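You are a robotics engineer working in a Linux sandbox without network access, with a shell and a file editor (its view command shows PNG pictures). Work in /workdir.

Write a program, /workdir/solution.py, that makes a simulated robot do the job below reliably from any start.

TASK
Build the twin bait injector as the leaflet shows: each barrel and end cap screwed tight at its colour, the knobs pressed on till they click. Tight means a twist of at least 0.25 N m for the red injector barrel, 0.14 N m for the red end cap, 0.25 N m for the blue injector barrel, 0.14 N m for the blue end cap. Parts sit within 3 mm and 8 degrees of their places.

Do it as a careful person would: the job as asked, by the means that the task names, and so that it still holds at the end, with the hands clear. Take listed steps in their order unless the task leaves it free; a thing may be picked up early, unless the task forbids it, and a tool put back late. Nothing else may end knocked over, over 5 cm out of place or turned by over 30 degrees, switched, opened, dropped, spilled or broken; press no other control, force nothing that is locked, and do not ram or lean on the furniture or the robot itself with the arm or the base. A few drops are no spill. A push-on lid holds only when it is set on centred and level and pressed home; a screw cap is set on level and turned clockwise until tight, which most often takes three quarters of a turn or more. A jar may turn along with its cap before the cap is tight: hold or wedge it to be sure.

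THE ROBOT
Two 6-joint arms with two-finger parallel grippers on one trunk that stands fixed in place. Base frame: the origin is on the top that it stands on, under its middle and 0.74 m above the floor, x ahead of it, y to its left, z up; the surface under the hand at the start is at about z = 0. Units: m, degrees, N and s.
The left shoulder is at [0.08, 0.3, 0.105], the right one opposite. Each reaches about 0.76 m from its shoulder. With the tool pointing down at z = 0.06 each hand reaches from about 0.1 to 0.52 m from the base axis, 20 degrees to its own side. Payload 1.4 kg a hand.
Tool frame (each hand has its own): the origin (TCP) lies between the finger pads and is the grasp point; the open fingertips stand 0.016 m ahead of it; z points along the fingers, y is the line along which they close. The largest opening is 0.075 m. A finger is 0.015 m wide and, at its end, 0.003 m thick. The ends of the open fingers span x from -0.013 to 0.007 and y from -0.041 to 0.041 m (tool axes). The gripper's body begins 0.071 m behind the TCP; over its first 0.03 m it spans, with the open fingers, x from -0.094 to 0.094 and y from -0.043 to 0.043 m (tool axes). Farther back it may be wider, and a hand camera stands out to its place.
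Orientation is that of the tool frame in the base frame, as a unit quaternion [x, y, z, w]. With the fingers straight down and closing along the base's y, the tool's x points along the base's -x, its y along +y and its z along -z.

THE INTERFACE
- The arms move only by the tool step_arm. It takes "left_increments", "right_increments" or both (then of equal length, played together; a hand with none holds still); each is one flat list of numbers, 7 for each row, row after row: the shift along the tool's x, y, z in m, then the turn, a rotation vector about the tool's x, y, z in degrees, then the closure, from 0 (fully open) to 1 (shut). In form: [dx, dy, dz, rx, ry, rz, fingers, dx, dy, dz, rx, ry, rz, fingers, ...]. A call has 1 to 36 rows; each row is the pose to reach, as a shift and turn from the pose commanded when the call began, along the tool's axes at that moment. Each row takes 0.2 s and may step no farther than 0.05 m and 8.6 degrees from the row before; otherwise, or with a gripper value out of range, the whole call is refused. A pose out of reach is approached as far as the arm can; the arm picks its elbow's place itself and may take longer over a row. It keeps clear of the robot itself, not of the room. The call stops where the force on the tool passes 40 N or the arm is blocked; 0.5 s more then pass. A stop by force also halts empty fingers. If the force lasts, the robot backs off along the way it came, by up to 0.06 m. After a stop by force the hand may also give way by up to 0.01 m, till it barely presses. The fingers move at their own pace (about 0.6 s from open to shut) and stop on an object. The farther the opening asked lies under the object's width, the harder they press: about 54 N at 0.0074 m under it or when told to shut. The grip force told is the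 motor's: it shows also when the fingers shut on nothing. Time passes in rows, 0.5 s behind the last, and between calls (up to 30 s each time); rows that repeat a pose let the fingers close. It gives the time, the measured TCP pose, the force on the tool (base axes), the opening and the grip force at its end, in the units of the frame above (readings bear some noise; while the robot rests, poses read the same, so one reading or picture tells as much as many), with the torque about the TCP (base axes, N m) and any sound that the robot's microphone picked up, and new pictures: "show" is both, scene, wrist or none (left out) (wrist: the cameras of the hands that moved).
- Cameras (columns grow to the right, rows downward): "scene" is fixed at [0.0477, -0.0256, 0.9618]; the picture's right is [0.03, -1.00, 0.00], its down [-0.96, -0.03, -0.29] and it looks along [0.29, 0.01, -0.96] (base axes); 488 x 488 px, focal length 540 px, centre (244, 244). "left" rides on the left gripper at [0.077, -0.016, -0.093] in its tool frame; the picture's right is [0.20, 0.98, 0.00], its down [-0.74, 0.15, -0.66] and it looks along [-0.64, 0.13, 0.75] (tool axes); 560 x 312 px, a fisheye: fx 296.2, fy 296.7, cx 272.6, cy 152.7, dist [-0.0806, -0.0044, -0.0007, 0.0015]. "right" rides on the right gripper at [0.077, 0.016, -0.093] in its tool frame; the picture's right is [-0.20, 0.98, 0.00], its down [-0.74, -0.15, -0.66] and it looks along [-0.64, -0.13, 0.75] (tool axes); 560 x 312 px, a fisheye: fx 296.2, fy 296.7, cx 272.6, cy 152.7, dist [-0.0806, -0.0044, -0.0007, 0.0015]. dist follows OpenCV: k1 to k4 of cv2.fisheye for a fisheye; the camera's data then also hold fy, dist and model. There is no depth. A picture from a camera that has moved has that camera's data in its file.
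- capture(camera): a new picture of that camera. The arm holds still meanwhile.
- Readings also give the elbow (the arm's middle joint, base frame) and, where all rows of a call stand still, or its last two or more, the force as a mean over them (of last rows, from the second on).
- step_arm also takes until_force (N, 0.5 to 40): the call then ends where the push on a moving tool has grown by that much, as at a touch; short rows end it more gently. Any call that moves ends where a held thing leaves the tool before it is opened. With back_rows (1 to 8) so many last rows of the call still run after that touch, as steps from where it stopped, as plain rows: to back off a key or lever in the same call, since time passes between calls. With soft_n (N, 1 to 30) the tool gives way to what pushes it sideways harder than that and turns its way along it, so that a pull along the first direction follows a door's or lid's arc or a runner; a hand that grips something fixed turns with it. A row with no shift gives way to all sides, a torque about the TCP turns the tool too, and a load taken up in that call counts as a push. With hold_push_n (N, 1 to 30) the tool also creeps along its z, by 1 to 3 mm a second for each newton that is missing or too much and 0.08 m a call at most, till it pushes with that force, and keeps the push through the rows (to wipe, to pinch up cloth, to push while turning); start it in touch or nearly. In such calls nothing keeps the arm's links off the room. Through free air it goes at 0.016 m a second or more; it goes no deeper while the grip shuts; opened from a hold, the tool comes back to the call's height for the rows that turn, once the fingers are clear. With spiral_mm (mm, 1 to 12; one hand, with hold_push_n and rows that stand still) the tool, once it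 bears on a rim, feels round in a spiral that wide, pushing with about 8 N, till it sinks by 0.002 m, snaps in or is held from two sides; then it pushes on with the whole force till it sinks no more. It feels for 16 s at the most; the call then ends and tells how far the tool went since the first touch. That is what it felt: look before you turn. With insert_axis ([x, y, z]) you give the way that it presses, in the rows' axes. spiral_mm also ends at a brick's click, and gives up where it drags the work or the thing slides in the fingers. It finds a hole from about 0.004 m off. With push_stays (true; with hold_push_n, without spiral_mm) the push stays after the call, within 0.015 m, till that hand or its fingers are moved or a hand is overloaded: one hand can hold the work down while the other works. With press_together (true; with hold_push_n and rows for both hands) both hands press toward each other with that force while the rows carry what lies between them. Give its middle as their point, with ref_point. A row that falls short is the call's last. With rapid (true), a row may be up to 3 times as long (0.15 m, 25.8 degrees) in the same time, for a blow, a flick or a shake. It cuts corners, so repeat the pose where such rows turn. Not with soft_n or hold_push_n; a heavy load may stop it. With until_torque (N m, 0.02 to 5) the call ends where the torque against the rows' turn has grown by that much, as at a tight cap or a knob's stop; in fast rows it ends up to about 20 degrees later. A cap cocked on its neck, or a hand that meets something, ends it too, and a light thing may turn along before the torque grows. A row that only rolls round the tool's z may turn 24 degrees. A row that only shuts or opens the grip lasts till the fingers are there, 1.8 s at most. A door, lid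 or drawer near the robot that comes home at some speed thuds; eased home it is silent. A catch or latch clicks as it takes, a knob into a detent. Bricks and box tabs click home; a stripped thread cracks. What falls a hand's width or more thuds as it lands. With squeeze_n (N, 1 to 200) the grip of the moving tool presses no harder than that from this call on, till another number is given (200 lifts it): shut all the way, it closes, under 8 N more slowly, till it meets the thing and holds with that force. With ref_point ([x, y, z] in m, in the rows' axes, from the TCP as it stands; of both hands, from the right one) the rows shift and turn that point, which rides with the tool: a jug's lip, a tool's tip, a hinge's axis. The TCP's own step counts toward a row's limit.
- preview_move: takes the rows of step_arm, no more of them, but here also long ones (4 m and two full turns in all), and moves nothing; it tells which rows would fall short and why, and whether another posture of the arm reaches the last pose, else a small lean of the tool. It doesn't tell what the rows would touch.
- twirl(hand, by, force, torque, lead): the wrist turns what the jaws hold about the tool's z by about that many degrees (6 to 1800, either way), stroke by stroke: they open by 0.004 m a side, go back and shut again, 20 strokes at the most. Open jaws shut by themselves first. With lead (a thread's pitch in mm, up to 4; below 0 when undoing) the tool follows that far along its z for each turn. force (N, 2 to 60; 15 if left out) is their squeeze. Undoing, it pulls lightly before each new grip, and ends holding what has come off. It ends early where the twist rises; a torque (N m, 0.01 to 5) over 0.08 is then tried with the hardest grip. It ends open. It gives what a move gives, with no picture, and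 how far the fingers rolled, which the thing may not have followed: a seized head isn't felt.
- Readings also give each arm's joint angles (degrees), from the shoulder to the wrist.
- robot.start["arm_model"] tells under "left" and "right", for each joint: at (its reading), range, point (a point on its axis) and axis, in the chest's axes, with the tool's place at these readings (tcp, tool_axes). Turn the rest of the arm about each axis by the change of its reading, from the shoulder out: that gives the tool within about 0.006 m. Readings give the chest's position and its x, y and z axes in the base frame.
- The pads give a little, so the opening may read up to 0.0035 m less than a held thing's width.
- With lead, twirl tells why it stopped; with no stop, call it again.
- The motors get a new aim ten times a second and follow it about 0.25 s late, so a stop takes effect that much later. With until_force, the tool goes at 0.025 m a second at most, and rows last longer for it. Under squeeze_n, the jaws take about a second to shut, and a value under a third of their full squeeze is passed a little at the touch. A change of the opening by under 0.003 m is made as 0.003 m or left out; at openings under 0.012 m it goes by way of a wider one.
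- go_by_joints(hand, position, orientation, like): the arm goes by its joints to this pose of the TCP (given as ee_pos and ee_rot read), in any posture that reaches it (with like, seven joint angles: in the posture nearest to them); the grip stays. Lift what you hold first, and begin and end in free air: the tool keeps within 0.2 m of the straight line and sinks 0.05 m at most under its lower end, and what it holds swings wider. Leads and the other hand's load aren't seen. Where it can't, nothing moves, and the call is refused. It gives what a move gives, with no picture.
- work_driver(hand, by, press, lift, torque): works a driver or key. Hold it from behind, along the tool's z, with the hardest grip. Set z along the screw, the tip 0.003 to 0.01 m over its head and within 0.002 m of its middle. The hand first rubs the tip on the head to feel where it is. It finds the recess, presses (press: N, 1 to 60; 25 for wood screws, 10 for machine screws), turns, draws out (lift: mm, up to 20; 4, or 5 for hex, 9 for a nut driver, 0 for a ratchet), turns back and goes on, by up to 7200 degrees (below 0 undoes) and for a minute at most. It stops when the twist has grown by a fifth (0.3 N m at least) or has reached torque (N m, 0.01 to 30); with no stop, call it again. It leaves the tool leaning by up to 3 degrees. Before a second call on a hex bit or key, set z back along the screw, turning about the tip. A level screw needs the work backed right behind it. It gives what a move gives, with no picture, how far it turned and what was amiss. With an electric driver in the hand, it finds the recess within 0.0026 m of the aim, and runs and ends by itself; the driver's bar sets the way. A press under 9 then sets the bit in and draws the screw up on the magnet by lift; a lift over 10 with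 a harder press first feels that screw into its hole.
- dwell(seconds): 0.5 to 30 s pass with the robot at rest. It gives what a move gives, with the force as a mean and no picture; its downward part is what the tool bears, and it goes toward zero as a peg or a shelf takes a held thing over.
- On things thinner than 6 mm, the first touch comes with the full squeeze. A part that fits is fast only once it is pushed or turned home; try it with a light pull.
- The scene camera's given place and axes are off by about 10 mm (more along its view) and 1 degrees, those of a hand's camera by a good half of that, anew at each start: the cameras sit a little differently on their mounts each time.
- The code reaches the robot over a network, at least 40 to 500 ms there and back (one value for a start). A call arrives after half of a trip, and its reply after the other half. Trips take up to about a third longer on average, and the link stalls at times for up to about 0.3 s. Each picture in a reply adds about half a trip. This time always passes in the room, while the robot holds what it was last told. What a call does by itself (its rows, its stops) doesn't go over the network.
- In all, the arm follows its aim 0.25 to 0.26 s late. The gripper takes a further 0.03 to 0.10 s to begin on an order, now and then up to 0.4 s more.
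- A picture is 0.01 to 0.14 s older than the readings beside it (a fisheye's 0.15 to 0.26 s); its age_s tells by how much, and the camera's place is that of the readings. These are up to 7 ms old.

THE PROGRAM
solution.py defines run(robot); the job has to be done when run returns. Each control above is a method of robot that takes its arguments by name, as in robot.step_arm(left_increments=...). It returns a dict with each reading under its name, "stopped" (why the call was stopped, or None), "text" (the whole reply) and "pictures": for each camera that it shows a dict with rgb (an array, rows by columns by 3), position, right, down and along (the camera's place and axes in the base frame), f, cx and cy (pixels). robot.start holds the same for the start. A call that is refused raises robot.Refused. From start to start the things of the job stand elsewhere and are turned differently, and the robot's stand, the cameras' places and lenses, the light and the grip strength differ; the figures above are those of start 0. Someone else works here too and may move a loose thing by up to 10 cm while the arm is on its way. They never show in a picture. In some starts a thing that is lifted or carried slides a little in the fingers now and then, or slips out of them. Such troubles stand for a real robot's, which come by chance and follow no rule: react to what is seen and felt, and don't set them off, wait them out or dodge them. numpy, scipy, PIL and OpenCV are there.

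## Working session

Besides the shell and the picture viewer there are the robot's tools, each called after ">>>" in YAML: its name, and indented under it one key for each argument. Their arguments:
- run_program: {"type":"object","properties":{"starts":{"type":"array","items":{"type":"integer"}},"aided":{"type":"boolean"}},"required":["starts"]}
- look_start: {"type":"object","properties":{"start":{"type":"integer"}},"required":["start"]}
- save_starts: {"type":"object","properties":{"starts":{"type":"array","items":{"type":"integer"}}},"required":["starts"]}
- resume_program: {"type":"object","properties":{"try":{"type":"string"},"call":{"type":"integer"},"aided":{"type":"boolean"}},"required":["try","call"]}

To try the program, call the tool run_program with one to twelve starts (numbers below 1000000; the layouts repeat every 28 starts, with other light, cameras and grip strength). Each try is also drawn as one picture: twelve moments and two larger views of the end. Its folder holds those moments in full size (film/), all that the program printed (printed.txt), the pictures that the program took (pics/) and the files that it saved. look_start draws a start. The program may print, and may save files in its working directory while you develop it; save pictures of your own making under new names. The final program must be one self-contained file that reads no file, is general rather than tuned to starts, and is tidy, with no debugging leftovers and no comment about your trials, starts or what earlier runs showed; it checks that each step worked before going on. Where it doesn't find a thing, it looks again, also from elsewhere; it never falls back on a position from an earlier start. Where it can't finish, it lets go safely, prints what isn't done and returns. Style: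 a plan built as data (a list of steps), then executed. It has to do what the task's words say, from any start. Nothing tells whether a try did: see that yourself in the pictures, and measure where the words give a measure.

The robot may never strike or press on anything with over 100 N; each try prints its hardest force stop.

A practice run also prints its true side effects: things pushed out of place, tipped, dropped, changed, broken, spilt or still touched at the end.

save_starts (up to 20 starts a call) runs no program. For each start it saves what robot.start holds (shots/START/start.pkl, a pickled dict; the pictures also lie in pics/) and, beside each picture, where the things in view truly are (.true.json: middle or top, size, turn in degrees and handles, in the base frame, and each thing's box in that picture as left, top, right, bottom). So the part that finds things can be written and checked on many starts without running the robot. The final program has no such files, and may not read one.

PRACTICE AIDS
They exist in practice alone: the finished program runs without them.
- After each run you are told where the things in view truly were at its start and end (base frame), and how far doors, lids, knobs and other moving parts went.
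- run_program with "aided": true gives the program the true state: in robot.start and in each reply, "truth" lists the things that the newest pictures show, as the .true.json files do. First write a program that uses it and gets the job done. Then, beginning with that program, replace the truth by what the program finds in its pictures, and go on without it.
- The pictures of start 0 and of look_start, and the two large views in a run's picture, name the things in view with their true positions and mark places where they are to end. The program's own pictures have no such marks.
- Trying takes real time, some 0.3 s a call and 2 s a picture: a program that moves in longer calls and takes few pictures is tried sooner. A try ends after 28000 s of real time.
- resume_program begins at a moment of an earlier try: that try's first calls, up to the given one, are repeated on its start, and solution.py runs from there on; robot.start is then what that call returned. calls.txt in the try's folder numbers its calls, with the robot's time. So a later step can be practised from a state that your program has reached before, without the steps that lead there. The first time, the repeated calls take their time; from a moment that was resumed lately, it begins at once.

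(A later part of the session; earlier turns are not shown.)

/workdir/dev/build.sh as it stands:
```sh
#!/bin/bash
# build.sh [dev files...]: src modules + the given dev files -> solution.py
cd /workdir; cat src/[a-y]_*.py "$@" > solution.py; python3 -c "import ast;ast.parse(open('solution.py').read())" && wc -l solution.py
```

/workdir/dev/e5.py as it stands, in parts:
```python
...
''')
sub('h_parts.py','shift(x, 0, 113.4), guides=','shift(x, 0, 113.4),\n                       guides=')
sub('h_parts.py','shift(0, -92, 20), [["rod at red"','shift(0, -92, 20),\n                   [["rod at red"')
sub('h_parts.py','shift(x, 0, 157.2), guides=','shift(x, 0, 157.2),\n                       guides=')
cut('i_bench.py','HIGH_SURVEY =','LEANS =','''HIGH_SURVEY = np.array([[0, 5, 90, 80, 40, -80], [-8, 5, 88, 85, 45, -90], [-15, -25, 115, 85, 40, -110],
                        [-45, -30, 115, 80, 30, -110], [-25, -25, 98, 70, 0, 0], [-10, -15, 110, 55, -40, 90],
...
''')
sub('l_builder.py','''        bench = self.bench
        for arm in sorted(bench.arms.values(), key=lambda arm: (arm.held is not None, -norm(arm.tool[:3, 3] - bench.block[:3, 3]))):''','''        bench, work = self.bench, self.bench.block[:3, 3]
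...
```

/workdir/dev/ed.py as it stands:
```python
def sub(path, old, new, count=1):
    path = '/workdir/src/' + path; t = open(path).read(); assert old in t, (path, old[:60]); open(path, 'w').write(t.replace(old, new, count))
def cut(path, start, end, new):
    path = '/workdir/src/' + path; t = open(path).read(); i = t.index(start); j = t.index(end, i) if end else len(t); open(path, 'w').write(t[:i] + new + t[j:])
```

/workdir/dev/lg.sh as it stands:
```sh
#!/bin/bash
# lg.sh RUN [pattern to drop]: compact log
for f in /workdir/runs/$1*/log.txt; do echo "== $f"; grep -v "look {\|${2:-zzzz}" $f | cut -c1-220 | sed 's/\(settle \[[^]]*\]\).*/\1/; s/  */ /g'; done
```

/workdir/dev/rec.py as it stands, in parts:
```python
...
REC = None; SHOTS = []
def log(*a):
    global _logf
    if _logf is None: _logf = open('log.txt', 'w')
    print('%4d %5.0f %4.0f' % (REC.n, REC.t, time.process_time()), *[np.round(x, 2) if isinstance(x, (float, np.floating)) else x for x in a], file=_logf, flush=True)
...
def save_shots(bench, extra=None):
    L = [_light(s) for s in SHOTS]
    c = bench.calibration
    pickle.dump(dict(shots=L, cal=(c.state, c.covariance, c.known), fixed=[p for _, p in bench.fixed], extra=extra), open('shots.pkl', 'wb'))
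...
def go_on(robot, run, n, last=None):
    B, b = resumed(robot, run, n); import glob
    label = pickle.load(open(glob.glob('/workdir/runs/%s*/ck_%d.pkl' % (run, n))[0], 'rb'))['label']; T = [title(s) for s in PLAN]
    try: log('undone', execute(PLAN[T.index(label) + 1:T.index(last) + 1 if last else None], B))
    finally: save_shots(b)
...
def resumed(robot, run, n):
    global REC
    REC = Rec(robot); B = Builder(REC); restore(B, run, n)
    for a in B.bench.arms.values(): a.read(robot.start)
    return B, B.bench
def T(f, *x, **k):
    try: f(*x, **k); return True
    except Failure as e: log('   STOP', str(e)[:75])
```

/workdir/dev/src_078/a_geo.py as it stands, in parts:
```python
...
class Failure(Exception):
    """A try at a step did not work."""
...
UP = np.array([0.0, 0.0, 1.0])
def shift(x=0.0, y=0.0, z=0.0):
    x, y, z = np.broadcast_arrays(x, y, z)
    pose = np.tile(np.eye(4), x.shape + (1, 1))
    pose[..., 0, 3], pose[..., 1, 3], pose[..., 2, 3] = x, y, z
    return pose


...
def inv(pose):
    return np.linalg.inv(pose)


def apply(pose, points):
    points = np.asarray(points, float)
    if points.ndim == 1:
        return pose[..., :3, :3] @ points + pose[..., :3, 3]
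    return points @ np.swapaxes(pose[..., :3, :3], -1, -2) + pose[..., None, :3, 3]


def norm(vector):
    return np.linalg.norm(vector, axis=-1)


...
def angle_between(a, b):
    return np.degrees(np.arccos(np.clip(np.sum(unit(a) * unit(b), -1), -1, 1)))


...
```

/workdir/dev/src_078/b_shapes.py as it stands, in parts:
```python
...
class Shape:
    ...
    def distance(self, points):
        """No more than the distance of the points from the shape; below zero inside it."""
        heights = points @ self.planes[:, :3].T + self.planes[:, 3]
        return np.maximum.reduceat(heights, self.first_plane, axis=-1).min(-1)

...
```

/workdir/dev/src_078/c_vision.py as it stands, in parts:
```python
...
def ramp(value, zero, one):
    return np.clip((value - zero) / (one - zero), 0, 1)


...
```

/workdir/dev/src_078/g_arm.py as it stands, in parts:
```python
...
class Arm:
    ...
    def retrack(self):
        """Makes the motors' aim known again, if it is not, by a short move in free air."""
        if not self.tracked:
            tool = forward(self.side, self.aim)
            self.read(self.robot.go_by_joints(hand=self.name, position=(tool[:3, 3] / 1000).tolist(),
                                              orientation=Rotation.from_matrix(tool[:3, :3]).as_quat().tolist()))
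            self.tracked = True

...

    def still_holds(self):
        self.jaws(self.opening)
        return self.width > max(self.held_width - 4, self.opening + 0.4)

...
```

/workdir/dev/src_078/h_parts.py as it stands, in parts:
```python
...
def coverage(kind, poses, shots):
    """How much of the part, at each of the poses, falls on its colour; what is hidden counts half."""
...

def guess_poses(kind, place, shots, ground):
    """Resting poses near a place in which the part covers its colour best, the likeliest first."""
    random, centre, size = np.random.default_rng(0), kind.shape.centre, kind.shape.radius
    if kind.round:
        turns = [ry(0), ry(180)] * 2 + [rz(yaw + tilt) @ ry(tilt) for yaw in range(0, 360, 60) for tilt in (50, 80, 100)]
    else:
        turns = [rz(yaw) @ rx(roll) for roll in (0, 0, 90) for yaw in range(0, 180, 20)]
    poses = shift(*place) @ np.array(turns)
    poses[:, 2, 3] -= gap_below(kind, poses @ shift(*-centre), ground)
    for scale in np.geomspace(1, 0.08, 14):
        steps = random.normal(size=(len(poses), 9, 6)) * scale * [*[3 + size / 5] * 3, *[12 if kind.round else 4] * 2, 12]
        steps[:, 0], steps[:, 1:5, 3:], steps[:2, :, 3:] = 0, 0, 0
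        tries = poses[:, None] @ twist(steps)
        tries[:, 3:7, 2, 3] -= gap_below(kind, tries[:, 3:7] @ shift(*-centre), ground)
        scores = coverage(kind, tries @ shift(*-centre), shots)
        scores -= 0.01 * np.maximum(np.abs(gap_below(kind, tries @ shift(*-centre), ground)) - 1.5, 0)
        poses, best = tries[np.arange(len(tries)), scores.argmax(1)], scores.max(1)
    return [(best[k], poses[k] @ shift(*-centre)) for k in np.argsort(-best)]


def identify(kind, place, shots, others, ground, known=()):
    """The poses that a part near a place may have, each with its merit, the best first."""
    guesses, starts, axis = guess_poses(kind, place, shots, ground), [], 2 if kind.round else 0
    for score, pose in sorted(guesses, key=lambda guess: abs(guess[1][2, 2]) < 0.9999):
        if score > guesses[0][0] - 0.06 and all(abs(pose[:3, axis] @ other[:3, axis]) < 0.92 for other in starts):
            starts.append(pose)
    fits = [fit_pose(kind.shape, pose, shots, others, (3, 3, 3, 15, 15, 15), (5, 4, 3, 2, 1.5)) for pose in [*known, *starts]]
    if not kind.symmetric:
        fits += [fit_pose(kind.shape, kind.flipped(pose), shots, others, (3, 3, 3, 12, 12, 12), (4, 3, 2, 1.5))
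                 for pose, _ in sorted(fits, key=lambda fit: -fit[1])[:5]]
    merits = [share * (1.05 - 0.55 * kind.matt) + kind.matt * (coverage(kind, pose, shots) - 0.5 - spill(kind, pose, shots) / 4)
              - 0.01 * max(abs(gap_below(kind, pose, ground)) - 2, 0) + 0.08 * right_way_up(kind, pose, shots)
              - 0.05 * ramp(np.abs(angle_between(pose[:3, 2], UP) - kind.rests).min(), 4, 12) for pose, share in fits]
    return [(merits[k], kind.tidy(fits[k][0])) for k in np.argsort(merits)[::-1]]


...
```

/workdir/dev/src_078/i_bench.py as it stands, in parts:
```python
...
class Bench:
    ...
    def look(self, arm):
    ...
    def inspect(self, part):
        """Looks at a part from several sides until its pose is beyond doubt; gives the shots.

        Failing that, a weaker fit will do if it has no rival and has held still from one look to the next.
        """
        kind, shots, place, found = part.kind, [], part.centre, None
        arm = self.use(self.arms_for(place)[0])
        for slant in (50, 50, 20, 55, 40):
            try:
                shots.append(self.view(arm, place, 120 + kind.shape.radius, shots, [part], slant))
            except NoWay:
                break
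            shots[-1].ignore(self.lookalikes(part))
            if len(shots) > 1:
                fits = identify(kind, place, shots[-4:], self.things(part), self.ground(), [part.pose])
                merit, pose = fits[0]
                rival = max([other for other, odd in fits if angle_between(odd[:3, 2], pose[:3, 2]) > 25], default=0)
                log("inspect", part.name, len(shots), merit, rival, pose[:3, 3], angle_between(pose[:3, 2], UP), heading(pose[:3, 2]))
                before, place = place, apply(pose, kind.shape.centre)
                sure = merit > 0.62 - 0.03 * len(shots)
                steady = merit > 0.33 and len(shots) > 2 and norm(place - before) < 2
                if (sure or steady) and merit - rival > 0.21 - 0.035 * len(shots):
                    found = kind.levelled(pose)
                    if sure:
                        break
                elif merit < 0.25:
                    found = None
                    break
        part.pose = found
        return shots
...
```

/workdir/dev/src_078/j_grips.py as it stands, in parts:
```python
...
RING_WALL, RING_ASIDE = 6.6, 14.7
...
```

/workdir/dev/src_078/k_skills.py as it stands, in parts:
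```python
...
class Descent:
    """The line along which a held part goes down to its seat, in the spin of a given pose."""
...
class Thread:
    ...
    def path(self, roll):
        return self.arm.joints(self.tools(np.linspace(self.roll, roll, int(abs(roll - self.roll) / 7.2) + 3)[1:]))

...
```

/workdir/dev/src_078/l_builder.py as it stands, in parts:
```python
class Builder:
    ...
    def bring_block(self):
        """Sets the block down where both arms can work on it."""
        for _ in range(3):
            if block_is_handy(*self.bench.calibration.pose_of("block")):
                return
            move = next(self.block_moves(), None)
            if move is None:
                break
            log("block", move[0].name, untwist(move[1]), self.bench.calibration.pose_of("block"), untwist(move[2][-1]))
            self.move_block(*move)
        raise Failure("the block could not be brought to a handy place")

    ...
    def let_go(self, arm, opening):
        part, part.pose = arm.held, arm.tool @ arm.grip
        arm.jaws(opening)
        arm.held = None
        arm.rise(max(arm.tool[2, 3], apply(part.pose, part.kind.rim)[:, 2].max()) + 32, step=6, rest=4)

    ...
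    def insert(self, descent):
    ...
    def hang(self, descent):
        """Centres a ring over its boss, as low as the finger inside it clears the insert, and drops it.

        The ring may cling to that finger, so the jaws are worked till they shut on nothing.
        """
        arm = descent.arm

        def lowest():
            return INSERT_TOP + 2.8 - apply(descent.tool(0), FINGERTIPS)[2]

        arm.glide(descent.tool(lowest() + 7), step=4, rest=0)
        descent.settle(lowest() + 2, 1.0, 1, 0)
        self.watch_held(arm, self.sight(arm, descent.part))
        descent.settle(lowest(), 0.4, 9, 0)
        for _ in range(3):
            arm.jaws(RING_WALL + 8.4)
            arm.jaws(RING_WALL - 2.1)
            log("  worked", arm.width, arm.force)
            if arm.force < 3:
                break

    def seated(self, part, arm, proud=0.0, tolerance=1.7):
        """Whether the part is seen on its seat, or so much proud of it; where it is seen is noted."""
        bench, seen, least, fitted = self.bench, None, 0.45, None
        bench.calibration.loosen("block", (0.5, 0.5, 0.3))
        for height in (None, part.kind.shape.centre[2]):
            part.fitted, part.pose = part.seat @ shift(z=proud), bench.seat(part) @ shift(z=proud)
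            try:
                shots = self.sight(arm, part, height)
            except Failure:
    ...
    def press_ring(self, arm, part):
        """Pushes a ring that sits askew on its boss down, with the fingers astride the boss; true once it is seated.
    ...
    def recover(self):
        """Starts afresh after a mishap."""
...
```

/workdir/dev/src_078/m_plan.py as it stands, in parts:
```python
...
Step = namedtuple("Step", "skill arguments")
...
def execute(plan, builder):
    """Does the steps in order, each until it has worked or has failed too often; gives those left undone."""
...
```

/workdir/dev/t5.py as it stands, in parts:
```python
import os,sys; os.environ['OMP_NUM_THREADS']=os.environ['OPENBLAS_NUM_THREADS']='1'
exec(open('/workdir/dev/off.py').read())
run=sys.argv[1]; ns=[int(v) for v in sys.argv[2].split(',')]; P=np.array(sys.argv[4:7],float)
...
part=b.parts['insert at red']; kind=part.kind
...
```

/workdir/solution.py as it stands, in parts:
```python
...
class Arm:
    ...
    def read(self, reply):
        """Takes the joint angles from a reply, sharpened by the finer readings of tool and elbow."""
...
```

```bash
cd /workdir; cat > dev/x8.py <<'E'
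import numpy as np, cv2
MODE = 'wait'
def run(robot):
    def jaws(mm, rows=2, **o): return robot.step_arm(right_increments=[0,0,0,0,0,0,1-mm/75]*rows, **o)
    def show(tag):
        r = robot.capture(camera='right'); im = np.array(r['pictures']['right']['rgb'], np.uint8)
        h, s, v = cv2.split(cv2.cvtColor(im.astype(np.float32), cv2.COLOR_RGB2HSV)); m = (abs(h-18) < 8) & (s > .6); m[:, :190] = m[:, 330:] = False; m[200:] = False
        print(tag, round(r['time'],1), r['right_gripper_width'], r['right_grasp_force'], m.sum(), np.argwhere(m).mean(0).round(1))
    show('held')
    if MODE == 'wait':
        jaws(15); show('open')
        for k in range(12): robot.dwell(seconds=5); show('wait')
    if MODE == 'shake':
        jaws(15); show('open')
        for a in (1, 2, 4):
            robot.step_arm(right_increments=sum([[0,0,0,0,0,a*s,.8] for s in (1,-1,1,-1,1,-1,0,0)], [])); show('roll %d' % a)
        for a in (2, 4, 8):
            robot.step_arm(right_increments=sum([[0,0,-a*s/1000,0,0,0,.8] for s in (1,0,1,0,1,0,0)], [])); show('bob %d' % a)
    if MODE == 'light':
        for k in range(6):
            jaws(15); show('open'); jaws(0, squeeze_n=2); show('light')
    if MODE == 'hard':
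        for k in range(4):
            jaws(0); show('hard'); jaws(15); show('open')
E
cp dev/x8.py solution.py
```

```text
(no output)
```

>>> resume_program:
  try: "078_start188"
  call: 204

```text
start 188: the program crashed; ended at 499 s after 1 calls; force stops 0; side effects: twin seal blue is still touched; picture: runs/079_start188/film.png
truly, at the start (base frame, m): blending block middle [0.312, -0.047, 0.024], turned 14.0 degrees; nozzle insert middle [0.392, 0.128, 0.01], turned -74.0 degrees; seal ring middle [0.321, 0.268, 0.023], turned -90.0 degrees; plunger rod middle [0.444, 0.192, 0.067], turned -90.0 degrees; barrel brace middle [0.264, 0.23, 0.024], turned -90.0 degrees; nozzle insert middle [0.247, -0.294, 0.02], turned 18.0 degrees; seal ring middle [0.245, -0.347, 0.023], turned -81.0 degrees; plunger rod middle [0.354, -0.252, 0.067], turned -81.0 degrees; link bar middle [0.182, -0.319, 0.024], turned -81.0 degrees; red injector barrel middle [0.47, 0.334, 0.019], turned 44.0 degrees; red end cap middle [0.406, 0.239, 0.02], turned -178.0 degrees; push knob middle [0.382, 0.192, 0.023], turned -90.0 degrees; blue injector barrel middle [0.366, -0.328, 0.055], turned -81.0 degrees; blue end cap middle [0.305, -0.337, 0.02], turned -81.0 degrees; push knob middle [0.272, -0.236, 0.023], turned 38.0 degrees; injector parts board middle [0.356, 0.23, 0.012], turned -90.0 degrees
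truly, at the end (base frame, m): blending block middle [0.216, -0.003, 0.024], turned -89.0 degrees; nozzle insert middle [0.215, 0.031, 0.048], turned -71.0 degrees; seal ring middle [0.216, 0.031, 0.036], turned -141.0 degrees; plunger rod middle [0.444, 0.192, 0.067], turned -90.0 degrees; barrel brace middle [0.264, 0.23, 0.024], turned -90.0 degrees; nozzle insert middle [0.216, -0.038, 0.048], turned 137.0 degrees; seal ring middle [0.216, -0.037, 0.059], turned 40.0 degrees; plunger rod middle [0.354, -0.253, 0.067], turned -81.0 degrees; link bar middle [0.182, -0.319, 0.024], turned -81.0 degrees; red injector barrel middle [0.47, 0.334, 0.019], turned 44.0 degrees; red end cap middle [0.406, 0.239, 0.02], turned -178.0 degrees; push knob middle [0.382, 0.192, 0.023], turned -90.0 degrees; blue injector barrel middle [0.366, -0.328, 0.055], turned -81.0 degrees; push knob middle [0.272, -0.237, 0.023], turned 38.0 degrees; injector parts board middle [0.356, 0.23, 0.012], turned -90.0 degrees; injector parts board middle [0.273, -0.304, 0.012], turned -81.0 degrees
Traceback (most recent call last):
  File "solution.py", line 9, in run
    show('held')
    ~~~~^^^^^^^^
  File "solution.py", line 8, in show
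    print(tag, round(r['time'],1), r['right_gripper_width'], r['right_grasp_force'], m.sum(), np.argwhere(m).mean(0).round(1))
                     ~^^^^^^^^
KeyError: 'time'
```

```bash
cd /workdir; python3 - <<'E'
t=open('dev/x8.py').read()
t=t.replace("def jaws(mm, rows=2, **o): return robot.step_arm(right_increments=[0,0,0,0,0,0,1-mm/75]*rows, **o)","def jaws(mm, rows=2, **o):\n        r = robot.step_arm(right_increments=[0,0,0,0,0,0,1-mm/75]*rows, **o); print('  jaws', r['time'], r['right_gripper_width'], r['right_grasp_force'])")
t=t.replace("round(r['time'],1), r['right_gripper_width'], r['right_grasp_force'], ","")
open('dev/x8.py','w').write(t)
E
cp dev/x8.py solution.py
```

```text
(no output)
```

>>> resume_program:
  try: "078_start188"
  call: 204

```text
start 188: the program ran to its end; ended at 570 s after 27 calls; force stops 0; side effects: none; picture: runs/080_start188/film.png
truly, at the start (base frame, m): blending block middle [0.312, -0.047, 0.024], turned 14.0 degrees; nozzle insert middle [0.392, 0.128, 0.01], turned -74.0 degrees; seal ring middle [0.321, 0.268, 0.023], turned -90.0 degrees; plunger rod middle [0.444, 0.192, 0.067], turned -90.0 degrees; barrel brace middle [0.264, 0.23, 0.024], turned -90.0 degrees; nozzle insert middle [0.247, -0.294, 0.02], turned 18.0 degrees; seal ring middle [0.245, -0.347, 0.023], turned -81.0 degrees; plunger rod middle [0.354, -0.252, 0.067], turned -81.0 degrees; link bar middle [0.182, -0.319, 0.024], turned -81.0 degrees; red injector barrel middle [0.47, 0.334, 0.019], turned 44.0 degrees; red end cap middle [0.406, 0.239, 0.02], turned -178.0 degrees; push knob middle [0.382, 0.192, 0.023], turned -90.0 degrees; blue injector barrel middle [0.366, -0.328, 0.055], turned -81.0 degrees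; blue end cap middle [0.305, -0.337, 0.02], turned -81.0 degrees; push knob middle [0.272, -0.236, 0.023], turned 38.0 degrees; injector parts board middle [0.356, 0.23, 0.012], turned -90.0 degrees
truly, at the end (base frame, m): blending block middle [0.216, -0.003, 0.024], turned -89.0 degrees; nozzle insert middle [0.215, 0.031, 0.048], turned -71.0 degrees; seal ring middle [0.216, 0.031, 0.036], turned -141.0 degrees; plunger rod middle [0.444, 0.192, 0.067], turned -90.0 degrees; barrel brace middle [0.264, 0.23, 0.024], turned -90.0 degrees; nozzle insert middle [0.216, -0.038, 0.048], turned 137.0 degrees; seal ring middle [0.217, -0.035, 0.05], turned 58.0 degrees; plunger rod middle [0.354, -0.253, 0.067], turned -81.0 degrees; link bar middle [0.182, -0.319, 0.024], turned -81.0 degrees; red injector barrel middle [0.47, 0.334, 0.019], turned 44.0 degrees; red end cap middle [0.406, 0.239, 0.02], turned -178.0 degrees; push knob middle [0.382, 0.192, 0.023], turned -90.0 degrees; blue injector barrel middle [0.366, -0.328, 0.055], turned -81.0 degrees; blue end cap middle [0.305, -0.338, 0.02], turned -81.0 degrees; push knob middle [0.272, -0.237, 0.023], turned 38.0 degrees; injector parts board middle [0.356, 0.23, 0.012], turned -90.0 degrees
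held 1658 [127.7 245.7]
  jaws 500.6 0.015 0.1
open 1634 [129.4 235.6]
wait 1639 [129.8 235.9]
wait 1649 [129.9 236.3]
wait 1648 [129.9 236.4]
wait 1178 [121.9 255.2]
wait 1198 [122.1 255.9]
wait 1198 [122. 256.]
wait 1212 [121.7 255.8]
wait 1195 [121.4 255.8]
wait 1190 [121.1 255.4]
wait 1198 [121.  255.3]
wait 1202 [120.5 254.7]
wait 1214 [120.5 254.9]
```

```bash
cd /workdir; python3 - <<'E'
t=open('dev/x8.py').read()
t=t.replace("MODE = 'wait'","MODE = 'small'")
t+='''    if MODE == 'small':
        jaws(9.5); show('open')
        for k in range(6): robot.dwell(seconds=5); show('wait')
        jaws(4.5); jaws(15); show('end')
'''
open('dev/x8.py','w').write(t)
E
cp dev/x8.py solution.py
```

```text
(no output)
```

>>> resume_program:
  try: "078_start188"
  call: 204

```text
start 188: the program ran to its end; ended at 538 s after 18 calls; force stops 0; side effects: none; picture: runs/081_start188/film.png
truly, at the start (base frame, m): blending block middle [0.312, -0.047, 0.024], turned 14.0 degrees; nozzle insert middle [0.392, 0.128, 0.01], turned -74.0 degrees; seal ring middle [0.321, 0.268, 0.023], turned -90.0 degrees; plunger rod middle [0.444, 0.192, 0.067], turned -90.0 degrees; barrel brace middle [0.264, 0.23, 0.024], turned -90.0 degrees; nozzle insert middle [0.247, -0.294, 0.02], turned 18.0 degrees; seal ring middle [0.245, -0.347, 0.023], turned -81.0 degrees; plunger rod middle [0.354, -0.252, 0.067], turned -81.0 degrees; link bar middle [0.182, -0.319, 0.024], turned -81.0 degrees; red injector barrel middle [0.47, 0.334, 0.019], turned 44.0 degrees; red end cap middle [0.406, 0.239, 0.02], turned -178.0 degrees; push knob middle [0.382, 0.192, 0.023], turned -90.0 degrees; blue injector barrel middle [0.366, -0.328, 0.055], turned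 -81.0 degrees; blue end cap middle [0.305, -0.337, 0.02], turned -81.0 degrees; push knob middle [0.272, -0.236, 0.023], turned 38.0 degrees; injector parts board middle [0.356, 0.23, 0.012], turned -90.0 degrees
truly, at the end (base frame, m): blending block middle [0.216, -0.003, 0.024], turned -89.0 degrees; nozzle insert middle [0.215, 0.031, 0.048], turned -71.0 degrees; seal ring middle [0.216, 0.031, 0.036], turned -141.0 degrees; plunger rod middle [0.444, 0.192, 0.067], turned -90.0 degrees; barrel brace middle [0.264, 0.23, 0.024], turned -90.0 degrees; nozzle insert middle [0.216, -0.038, 0.048], turned 137.0 degrees; seal ring middle [0.216, -0.036, 0.044], turned 70.0 degrees; plunger rod middle [0.354, -0.253, 0.067], turned -81.0 degrees; link bar middle [0.182, -0.319, 0.024], turned -81.0 degrees; red injector barrel middle [0.47, 0.334, 0.019], turned 44.0 degrees; red end cap middle [0.406, 0.239, 0.02], turned -178.0 degrees; push knob middle [0.382, 0.192, 0.023], turned -90.0 degrees; blue injector barrel middle [0.366, -0.328, 0.055], turned -81.0 degrees; blue end cap middle [0.305, -0.338, 0.02], turned -81.0 degrees; push knob middle [0.272, -0.237, 0.023], turned 38.0 degrees; injector parts board middle [0.356, 0.23, 0.012], turned -90.0 degrees
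held 1658 [127.7 245.7]
  jaws 500.4 0.0102 0.1
open 1672 [128.  242.1]
wait 1678 [128.8 242.7]
wait 1691 [128.7 242.8]
wait 1693 [128.7 242.7]
wait 1639 [108.1 259.7]
wait 1596 [108.  260.6]
wait 1662 [107.4 259.9]
  jaws 536.5 0.0041 0.0
  jaws 537.7 0.015 0.1
end 1652 [106.9 257.6]
```

```bash
cd /workdir; python3 - <<'E'
import sys; sys.path.insert(0,'/workdir/dev')
from ed import *
sub('l_builder.py','''        The ring may cling to that finger, so the jaws are worked till they shut on nothing.
''','''        The ring may wedge on that finger, so the jaws are worked till they shut on nothing; one that
        stays on is given time to creep off with the jaws ajar.
''')
cut('l_builder.py','''        for _ in range(3):
            arm.jaws(RING_WALL + 8.4)''','    def seated(','''        for gap, seconds in ((8.4, 0), (8.4, 0), (3, 30), (3, 90)):
            arm.jaws(RING_WALL + gap)
            arm.pause(seconds)
            arm.jaws(RING_WALL - 2.1)
            log("  worked", arm.width, arm.force)
            if arm.force < 3:
                return
        raise Failure(f"the {descent.part.name} clings to the finger")

''')
sub('g_arm.py','''    def still_holds(self):''','''    def pause(self, seconds):
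        for left in range(seconds, 0, -30):
            self.read(self.robot.dwell(seconds=min(left, 30)))

    def still_holds(self):''')
sub('h_parts.py','''def guess_poses(''','''def overlap(kind, pose, others):
    """How much of a part would lie inside its twin."""
    return sum(np.mean(shape.distance(apply(inv(place) @ pose, kind.core)) < 0) for shape, place in others if shape is kind.shape)


def guess_poses(''')
sub('h_parts.py','''              - 0.05 * ramp(np.abs(angle_between(pose[:3, 2], UP) - kind.rests).min(), 4, 12) for pose, share in fits]''',
'''              - 0.05 * ramp(np.abs(angle_between(pose[:3, 2], UP) - kind.rests).min(), 4, 12) - overlap(kind, pose, others)
              for pose, share in fits]''')
sub('i_bench.py','''        Failing that, a weaker fit will do if it has no rival and has held still from one look to the next.''','''        Failing that, a weaker fit will do if it has the part's colour and no rival, and holds still from look to look.''')
sub('i_bench.py','''                steady = merit > 0.33 and len(shots) > 2 and norm(place - before) < 2
''','''                steady = merit > 0.33 and len(shots) > 2 and norm(place - before) < 2 and coverage(kind, pose, shots[-4:]) > 0.56
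''')
E
sed -n 1,50p src/g_arm.py | grep -n "def read" -A14; grep -n "def distance" -A8 src/b_shapes.py
python3 dev/t5.py 077 159,161,163,165,167 76 409 361 20 | head -2
cat > dev/x9.py <<'E'
def run(robot): go_on(robot, '078_start188', 171, 'fit ring at blue')
E
dev/build.sh dev/rec.py dev/x9.py
```

```text
30:    def read(self, reply):
31-        """Takes the joint angles from a reply, sharpened by the finer readings of tool and elbow."""
32-        told = {key: np.array(reply[f"{self.name}_{key}"]) for key in ("joint angles", "ee_pos", "ee_rot", "elbow")}
33-        q = (told["joint angles"][[0, 1, 3, 4, 5, 6]] - [0, 0, 0, 0, 90, 0]) * [-self.side, 1, 1, 1, self.side, self.side]
34-        tool = frame(Rotation.from_quat(told["ee_rot"]).as_matrix(), told["ee_pos"] * 1000)
35-        frames = chain(self.side, q + 0.01 * np.vstack([np.zeros(6), np.eye(6)]))
36-        misfit = np.hstack([untwist(inv(tool) @ frames[-1]) / [0.12, 0.12, 0.12, 0.06, 0.06, 0.06],
37-                            (frames[2][:, :3, 3] - told["elbow"] * 1000) / 0.15])
38-        slope = (misfit[1:] - misfit[0]) / 0.01
39-        self.q = q - np.linalg.solve(slope @ slope.T + np.eye(6) / 0.05 ** 2, slope @ misfit[0])
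40-        self.width = reply[f"{self.name}_gripper_width"] * 1000
41-        self.force, self.reply = reply[f"{self.name}_grasp_force"], reply
42-
43-    @property
44-    def tool(self):
70:    def distance(self, points):
71-        """No more than the distance of the points from the shape; below zero inside it."""
72-        heights = points @ self.planes[:, :3].T + self.planes[:, 3]
73-        return np.maximum.reduceat(heights, self.first_plane, axis=-1).min(-1)
74-
75-    def hides(self, points, eye, grow=0.0, start=0.0):
76-        """Whether the lines from the points to the eye pass through the shape."""
77-        height = points @ self.planes[:, :3].T + self.planes[:, 3] - grow
78-        slope = (eye - points) @ self.planes[:, :3].T
0.41 share 0.5 cov 0.66 spill 0.0 gap -0.1 [400.75 356.23  20.76] 87 -149
0.26 share 0.32 cov 0.66 spill 0.04 gap -1.8 [399.4  355.13  20.86] 101 -24
2923 solution.py
```

>>> resume_program:
  try: "078_start188"
  call: 171

```text
start 188: the program ran to its end; ended at 506 s after 38 calls; force stops 0; side effects: none; picture: runs/082_start188/film.png
truly, at the start (base frame, m): blending block middle [0.312, -0.047, 0.024], turned 14.0 degrees; nozzle insert middle [0.392, 0.128, 0.01], turned -74.0 degrees; seal ring middle [0.321, 0.268, 0.023], turned -90.0 degrees; plunger rod middle [0.444, 0.192, 0.067], turned -90.0 degrees; barrel brace middle [0.264, 0.23, 0.024], turned -90.0 degrees; nozzle insert middle [0.247, -0.294, 0.02], turned 18.0 degrees; seal ring middle [0.245, -0.347, 0.023], turned -81.0 degrees; plunger rod middle [0.354, -0.252, 0.067], turned -81.0 degrees; link bar middle [0.182, -0.319, 0.024], turned -81.0 degrees; red injector barrel middle [0.47, 0.334, 0.019], turned 44.0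 degrees; red end cap middle [0.406, 0.239, 0.02], turned -178.0 degrees; push knob middle [0.382, 0.192, 0.023], turned -90.0 degrees; blue injector barrel middle [0.366, -0.328, 0.055], turned -81.0 degrees; blue end cap middle [0.305, -0.337, 0.02], turned -81.0 degrees; push knob middle [0.272, -0.236, 0.023], turned 38.0 degrees; injector parts board middle [0.356, 0.23, 0.012], turned -90.0 degrees
truly, at the end (base frame, m): blending block middle [0.216, -0.003, 0.024], turned -89.0 degrees; nozzle insert middle [0.215, 0.031, 0.048], turned -71.0 degrees; seal ring middle [0.216, 0.031, 0.036], turned -141.0 degrees; barrel brace middle [0.264, 0.23, 0.024], turned -90.0 degrees; nozzle insert middle [0.216, -0.038, 0.048], turned 137.0 degrees; seal ring middle [0.217, -0.037, 0.036], turned 44.0 degrees; plunger rod middle [0.354, -0.253, 0.067], turned -81.0 degrees; link bar middle [0.182, -0.319, 0.024], turned -81.0 degrees; red injector barrel middle [0.47, 0.334, 0.019], turned 44.0 degrees; red end cap middle [0.406, 0.239, 0.02], turned -178.0 degrees; push knob middle [0.382, 0.192, 0.023], turned -90.0 degrees; blue injector barrel middle [0.366, -0.328, 0.055], turned -81.0 degrees; blue end cap middle [0.304, -0.338, 0.02], turned -81.0 degrees; push knob middle [0.272, -0.237, 0.023], turned 38.0 degrees; blue t-shirt middle [0.354, 0.487, 0.03], its own corners (two of the hem, then the upper outer ends) [[0.388, 0.6, 0.003], [0.296, 0.492, 0.002], [0.311, 0.478, 0.014], [0.429, 0.526, 0.001]], the middle of its top edge [0.325, 0.424, 0.005], 19% lying open; injector parts board middle [0.356, 0.23, 0.012], turned -90.0 degrees
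```

```bash
cd /workdir; cat > dev/x9.py <<'E'
IMPATIENT = False
def run(robot):
    B, b = resumed(robot, '078_start188', 171); REC.n = 204
    arm, part = b.arms['right'], b.parts['ring at blue']
    for a in b.arms.values(): a.aim = a.q.copy()
    arm.held, arm.held_width, arm.opening, part.handled, part.brought = part, 6.1, 4.5, True, True
    seat = b.seat(part); arm.grip = inv(arm.tool) @ seat @ shift(z=23.5); part.pose = arm.tool @ arm.grip
    d = Descent(b, arm, part.pose); nothing = lambda *a, **k: None
    d.settle = arm.glide = B.watch_held = B.sight = nothing
    if IMPATIENT: arm.pause = nothing
    ok = T(B.hang, d)
    del arm.glide, B.watch_held, B.sight
    if IMPATIENT: del arm.pause
    b.arms['left'].tracked = False
    try:
        if ok:
            B.let_go(arm, 15); arm.tracked = False; arm.retrack()
            ok = B.seated(part, arm) or B.press_ring(arm, part); log('seated', ok)
        if not ok:
            B.recover(); b.setbacks = 1; log('undone', execute([Step("fit", ("ring at blue",))], B))
    finally: save_shots(b)
E
dev/build.sh dev/rec.py dev/x9.py
```

```text
2943 solution.py
```

>>> resume_program:
  try: "078_start188"
  call: 204

```text
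start 188: the program ran to its end; ended at 600 s after 35 calls; force stops 0; side effects: none; picture: runs/083_start188/film.png
truly, at the start (base frame, m): blending block middle [0.312, -0.047, 0.024], turned 14.0 degrees; nozzle insert middle [0.392, 0.128, 0.01], turned -74.0 degrees; seal ring middle [0.321, 0.268, 0.023], turned -90.0 degrees; plunger rod middle [0.444, 0.192, 0.067], turned -90.0 degrees; barrel brace middle [0.264, 0.23, 0.024], turned -90.0 degrees; nozzle insert middle [0.247, -0.294, 0.02], turned 18.0 degrees; seal ring middle [0.245, -0.347, 0.023], turned -81.0 degrees; plunger rod middle [0.354, -0.252, 0.067], turned -81.0 degrees; link bar middle [0.182, -0.319, 0.024], turned -81.0 degrees; red injector barrel middle [0.47, 0.334, 0.019], turned 44.0 degrees; red end cap middle [0.406, 0.239, 0.02], turned -178.0 degrees; push knob middle [0.382, 0.192, 0.023], turned -90.0 degrees; blue injector barrel middle [0.366, -0.328, 0.055], turned -81.0 degrees; blue end cap middle [0.305, -0.337, 0.02], turned -81.0 degrees; push knob middle [0.272, -0.236, 0.023], turned 38.0 degrees; injector parts board middle [0.356, 0.23, 0.012], turned -90.0 degrees
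truly, at the end (base frame, m): blending block middle [0.216, -0.003, 0.024], turned -89.0 degrees; nozzle insert middle [0.215, 0.031, 0.048], turned -71.0 degrees; seal ring middle [0.216, 0.031, 0.036], turned -141.0 degrees; plunger rod middle [0.444, 0.192, 0.067], turned -90.0 degrees; barrel brace middle [0.264, 0.23, 0.024], turned -90.0 degrees; nozzle insert middle [0.216, -0.038, 0.048], turned 137.0 degrees; seal ring middle [0.217, -0.038, 0.036], turned 66.0 degrees; plunger rod middle [0.354, -0.253, 0.067], turned -81.0 degrees; link bar middle [0.182, -0.319, 0.024], turned -81.0 degrees; red injector barrel middle [0.47, 0.334, 0.019], turned 44.0 degrees; red end cap middle [0.406, 0.239, 0.02], turned -178.0 degrees; push knob middle [0.382, 0.192, 0.023], turned -90.0 degrees; blue injector barrel middle [0.366, -0.328, 0.055], turned -81.0 degrees; blue end cap middle [0.305, -0.338, 0.02], turned -81.0 degrees; push knob middle [0.272, -0.237, 0.023], turned 38.0 degrees; blue t-shirt middle [0.354, 0.487, 0.03], its own corners (two of the hem, then the upper outer ends) [[0.388, 0.6, 0.003], [0.296, 0.492, 0.002], [0.311, 0.478, 0.014], [0.429, 0.526, 0.001]], the middle of its top edge [0.325, 0.424, 0.005], 19% lying open
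```

```bash
cd /workdir; dev/lg.sh 083 | grep -v "settle\|guides" | cut -c1-150; sed -i 's/IMPATIENT = False/IMPATIENT = True/' dev/x9.py; dev/build.sh dev/rec.py dev/x9.py
```

```text
== /workdir/runs/083_start188/log.txt
 206 502 2 worked 6.1 11.6
 208 504 2 worked 6.1 12.5
 211 537 3 worked 3.7 0.1
 216 542 3 check ring at blue 0.74 [ -0.02 -0.03 8.48 19.74 -18.2 0.07] 
 220 548 5 check ring at blue 0.63 [ 0.25 -0.07 8.12 21.03 -17.91 -0.08] 
 225 568 13 reconsider left 0.72 0.78 False [ 0.9 1.49 1.36 -0.1 -0.17 0.32]
 229 580 13 levelled [0.32 0.95 2.14]
 230 582 13 levelled [ 1.29 0.41 -1.65]
 231 584 13 levelled [ 1.63 -0.02 -3.43]
 233 588 13 pressed [ 1.76 0.01 -9.65]
 234 590 14 pressed [ 2.04 0.25 -13.3 ]
 235 592 14 pressed [ 2.11 0.28 -13.57]
 238 595 14 check ring at blue 0.72 [ 0.99 0.23 0.07 0.68 2.07 -0.01] 
 239 600 15 seated True
2943 solution.py
```

>>> resume_program:
  try: "078_start188"
  call: 204

```text
start 188: the program ran to its end; ended at 712 s after 101 calls; force stops 0; side effects: none; picture: runs/084_start188/film.png
truly, at the start (base frame, m): blending block middle [0.312, -0.047, 0.024], turned 14.0 degrees; nozzle insert middle [0.392, 0.128, 0.01], turned -74.0 degrees; seal ring middle [0.321, 0.268, 0.023], turned -90.0 degrees; plunger rod middle [0.444, 0.192, 0.067], turned -90.0 degrees; barrel brace middle [0.264, 0.23, 0.024], turned -90.0 degrees; nozzle insert middle [0.247, -0.294, 0.02], turned 18.0 degrees; seal ring middle [0.245, -0.347, 0.023], turned -81.0 degrees; plunger rod middle [0.354, -0.252, 0.067], turned -81.0 degrees; link bar middle [0.182, -0.319, 0.024], turned -81.0 degrees; red injector barrel middle [0.47, 0.334, 0.019], turned 44.0 degrees; red end cap middle [0.406, 0.239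, 0.02], turned -178.0 degrees; push knob middle [0.382, 0.192, 0.023], turned -90.0 degrees; blue injector barrel middle [0.366, -0.328, 0.055], turned -81.0 degrees; blue end cap middle [0.305, -0.337, 0.02], turned -81.0 degrees; push knob middle [0.272, -0.236, 0.023], turned 38.0 degrees; injector parts board middle [0.356, 0.23, 0.012], turned -90.0 degrees
truly, at the end (base frame, m): blending block middle [0.216, -0.003, 0.024], turned -89.0 degrees; nozzle insert middle [0.215, 0.031, 0.048], turned -71.0 degrees; seal ring middle [0.216, 0.031, 0.036], turned -141.0 degrees; plunger rod middle [0.444, 0.192, 0.067], turned -90.0 degrees; barrel brace middle [0.264, 0.23, 0.024], turned -90.0 degrees; nozzle insert middle [0.216, -0.038, 0.048], turned 137.0 degrees; seal ring middle [0.217, -0.037, 0.036], turned 77.0 degrees; plunger rod middle [0.354, -0.253, 0.067], turned -81.0 degrees; link bar middle [0.182, -0.319, 0.024], turned -81.0 degrees; red injector barrel middle [0.47, 0.334, 0.019], turned 44.0 degrees; red end cap middle [0.406, 0.239, 0.02], turned -178.0 degrees; push knob middle [0.382, 0.192, 0.023], turned -90.0 degrees; blue injector barrel middle [0.366, -0.328, 0.055], turned -81.0 degrees; blue end cap middle [0.305, -0.338, 0.02], turned -81.0 degrees; push knob middle [0.272, -0.237, 0.023], turned 38.0 degrees; blue t-shirt middle [0.354, 0.487, 0.03], its own corners (two of the hem, then the upper outer ends) [[0.388, 0.6, 0.003], [0.296, 0.492, 0.002], [0.311, 0.478, 0.014], [0.429, 0.526, 0.001]], the middle of its top edge [0.325, 0.424, 0.005], 19% lying open
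```

```bash
cd /workdir; dev/lg.sh 084 | grep -v "settle\|guides" | cut -c1-150; python3 dev/final.py | tail -1
```

```text
== /workdir/runs/084_start188/log.txt
 206 501 2 worked 6.1 11.6
 208 504 2 worked 6.1 11.9
 210 506 2 worked 5.8 12.0
 212 509 2 worked 5.8 9.6
 212 509 2 STOP the ring at blue clings to the finger
 221 531 4 held 0.63 [-0. -0.08 -0.44 2.29 -6.77 -1.68]
 266 618 10 seek ring at blue 0.71 [ 335.85 -483.41 -1.24]
 266 618 11 STEP fit ring at blue
 270 632 13 inspect ring at blue 2 0.78 0 [ 335.51 -483.81 -0.4 ] 0.53 90.41
 270 632 13 plan ring at blue right 1.99 True [210.06 -38.18 58.2 ] [ 0.5 -14.7 18.7 -0. -180. -0. ]
 272 637 13 take ring at blue 0.76 [0. 0. 0.] [-0.21 0.17 -0.45]
 278 651 14 gripped 6.1 9.3 6.6 [ 0. 0. -0. -0. -0. 119.99]
 281 655 14 held 0.7 [-0.08 -1.01 1.35 -0.9 -0.63 -0. ]
 286 669 16 reconsider left 0.75 0.78 False [-0.03 -0.22 1.56 0. 0.03 0.07]
 286 669 16 held 0.71 [ 0.18 -1.39 0.52 -0.98 -0.18 0.01]
 290 674 17 reconsider left 0.74 0.85 False [-0.14 1.41 0.21 0.02 -0.16 -0.07]
 290 674 17 held 0.68 [-0.19 0.14 -0.07 0.65 0.14 -0. ]
 300 703 17 worked 4.4 0.1
 304 707 18 reconsider left 0.71 0.83 False [-0.02 0.5 1.29 0. -0.06 -0. ]
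 304 707 18 check ring at blue 0.75 [ 0.35 0.14 -0.03 1.12 1.23 0.01] 
 305 712 19 CHECKPOINT 305 fit ring at blue 185
 305 712 19 undone []
[]
```

```bash
cd /workdir; wc -l solution.py; head -32 solution.py; grep -n "log(\|checkpoint\|open(\|pickle\|truth\|TODO\|print(" solution.py; awk 'length>140' solution.py | wc -l; grep -n "#" solution.py | cut -c1-150; python3 -c "import ast;ast.parse(open('solution.py').read())"; cp solution.py dev/solution_085.py; cp -r src dev/src_085; diff dev/solution_076.py solution.py
```

```text
2803 solution.py
"""Builds the twin bait injector with two arms, guided by the two hand cameras.

Lengths are in millimetres, angles in degrees, poses are 4 x 4 matrices.
"""
from collections import Counter, namedtuple
from contextlib import suppress
from itertools import islice, product

import cv2
import numpy as np
from scipy.spatial import ConvexHull
from scipy.spatial.transform import Rotation


class Failure(Exception):
    """A try at a step did not work."""


class Slip(Failure):
    """A held thing has left the fingers, if only for a moment."""


class Resistance(Failure):
    """A turning move was stopped by the torque against it."""


class NoWay(Failure):
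    """A move could not be planned; nothing has moved."""


# ---------------------------------------------------------------- poses

2787:            print(f"{title(step)}: {trouble}")
2801:        print("Not done:", "; ".join(map(title, undone)))
2803:        print("The injector is built.")
0
31:# ---------------------------------------------------------------- poses
125:# ---------------------------------------------------------------- arm geometry
206:# ---------------------------------------------------------------- shapes
346:# The finger on the tool's +y side with the jaws shut: its outline as the camera sees it, and its two halves.
401:# ---------------------------------------------------------------- pictures
633:# ---------------------------------------------------------------- calibration
824:# ---------------------------------------------------------------- finding things
954:# ---------------------------------------------------------------- keeping clear
1017:# ---------------------------------------------------------------- moving an arm
1307:# ---------------------------------------------------------------- the parts
1522:# ---------------------------------------------------------------- what is known of the bench
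1881:# ---------------------------------------------------------------- choosing grips
2142:# ---------------------------------------------------------------- handling
2737:# ---------------------------------------------------------------- the plan
1112a1113,1116
>     def pause(self, seconds):
>         for left in range(seconds, 0, -30):
>             self.read(self.robot.dwell(seconds=min(left, 30)))
> 
1307c1311
<     """What parts of one sort share: their shape, their tilt when lying, and how far their colour can be trusted."""
---
>     """What parts of one sort share: their shape, their tilts when lying, and how far their colour can be trusted."""
1309c1313
<     def __init__(self, name, shape, lying=None, round=True, symmetric=False, matt=1.0):
---
>     def __init__(self, name, shape, lying=(), round=True, symmetric=False, matt=1.0):
1311c1315
<         self.rests = np.array([0, 180] + ([lying] if lying else []))
---
>         self.rests = np.array([0, 180, *lying])
1343,1346c1347,1351
<     "insert": Kind("insert", INSERT, 68), "ring": Kind("ring", RING, symmetric=True), "rod": Kind("rod", ROD, 94, matt=0.4),
<     "knob": Kind("knob", KNOB, 90), "brace": Kind("brace", BRACE, round=False, symmetric=True),
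<     "link": Kind("link", LINK, 90, round=False, symmetric=True, matt=0.4),
<     **{f"{colour} barrel": Kind("barrel", barrel_shape(colour), 94) for colour in ("red", "blue")},
---
>     "insert": Kind("insert", INSERT, (90, 68)), "ring": Kind("ring", RING, symmetric=True),
>     "rod": Kind("rod", ROD, (94,), matt=0.4), "knob": Kind("knob", KNOB, (90,)),
>     "brace": Kind("brace", BRACE, round=False, symmetric=True),
>     "link": Kind("link", LINK, (90,), round=False, symmetric=True, matt=0.4),
>     **{f"{colour} barrel": Kind("barrel", barrel_shape(colour), (94,)) for colour in ("red", "blue")},
1417a1423,1427
> def overlap(kind, pose, others):
>     """How much of a part would lie inside its twin."""
>     return sum(np.mean(shape.distance(apply(inv(place) @ pose, kind.core)) < 0) for shape, place in others if shape is kind.shape)
> 
> 
1450c1460,1461
<               - 0.05 * ramp(np.abs(angle_between(pose[:3, 2], UP) - kind.rests).min(), 4, 12) for pose, share in fits]
---
>               - 0.05 * ramp(np.abs(angle_between(pose[:3, 2], UP) - kind.rests).min(), 4, 12) - overlap(kind, pose, others)
>               for pose, share in fits]
1760,1761c1771,1775
<         """Looks at a part from several sides until its pose is beyond doubt; gives the shots."""
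<         kind, shots, place = part.kind, [], part.centre
---
>         """Looks at a part from several sides until its pose is beyond doubt; gives the shots.
> 
>         Failing that, a weaker fit will do if it has the part's colour and no rival, and holds still from look to look.
>         """
>         kind, shots, place, found = part.kind, [], part.centre, None
1773,1776c1787,1795
<                 if merit > 0.62 - 0.03 * len(shots) and merit - rival > 0.21 - 0.035 * len(shots):
<                     part.pose = kind.levelled(pose)
<                     return shots
<                 if merit < 0.25:
---
>                 before, place = place, apply(pose, kind.shape.centre)
>                 sure = merit > 0.62 - 0.03 * len(shots)
>                 steady = merit > 0.33 and len(shots) > 2 and norm(place - before) < 2 and coverage(kind, pose, shots[-4:]) > 0.56
>                 if (sure or steady) and merit - rival > 0.21 - 0.035 * len(shots):
>                     found = kind.levelled(pose)
>                     if sure:
>                         break
>                 elif merit < 0.25:
>                     found = None
1778,1779c1797
<                 place = apply(pose, kind.shape.centre)
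<         part.pose = None
---
>         part.pose = found
1805d1822
<                     self.seek(part, shots, 0.3)
1808a1826,1827
>                 if part.pose is None:
>                     self.seek(part, shots, 0.08 if shots is self.overview else 0.3)
2505c2524,2525
<         The ring may cling to that finger, so the jaws are worked till they shut on nothing.
---
>         The ring may wedge on that finger, so the jaws are worked till they shut on nothing; one that
>         stays on is given time to creep off with the jaws ajar.
2516,2517c2536,2538
<         for _ in range(3):
<             arm.jaws(RING_WALL + 8.4)
---
>         for gap, seconds in ((8.4, 0), (8.4, 0), (3, 30), (3, 90)):
>             arm.jaws(RING_WALL + gap)
>             arm.pause(seconds)
2520c2541,2542
<                 break
---
>                 return
>         raise Failure(f"the {descent.part.name} clings to the finger")
```

>>> run_program:
  starts: [195]

```text
start 195: the simulator could not run this start; take another
```

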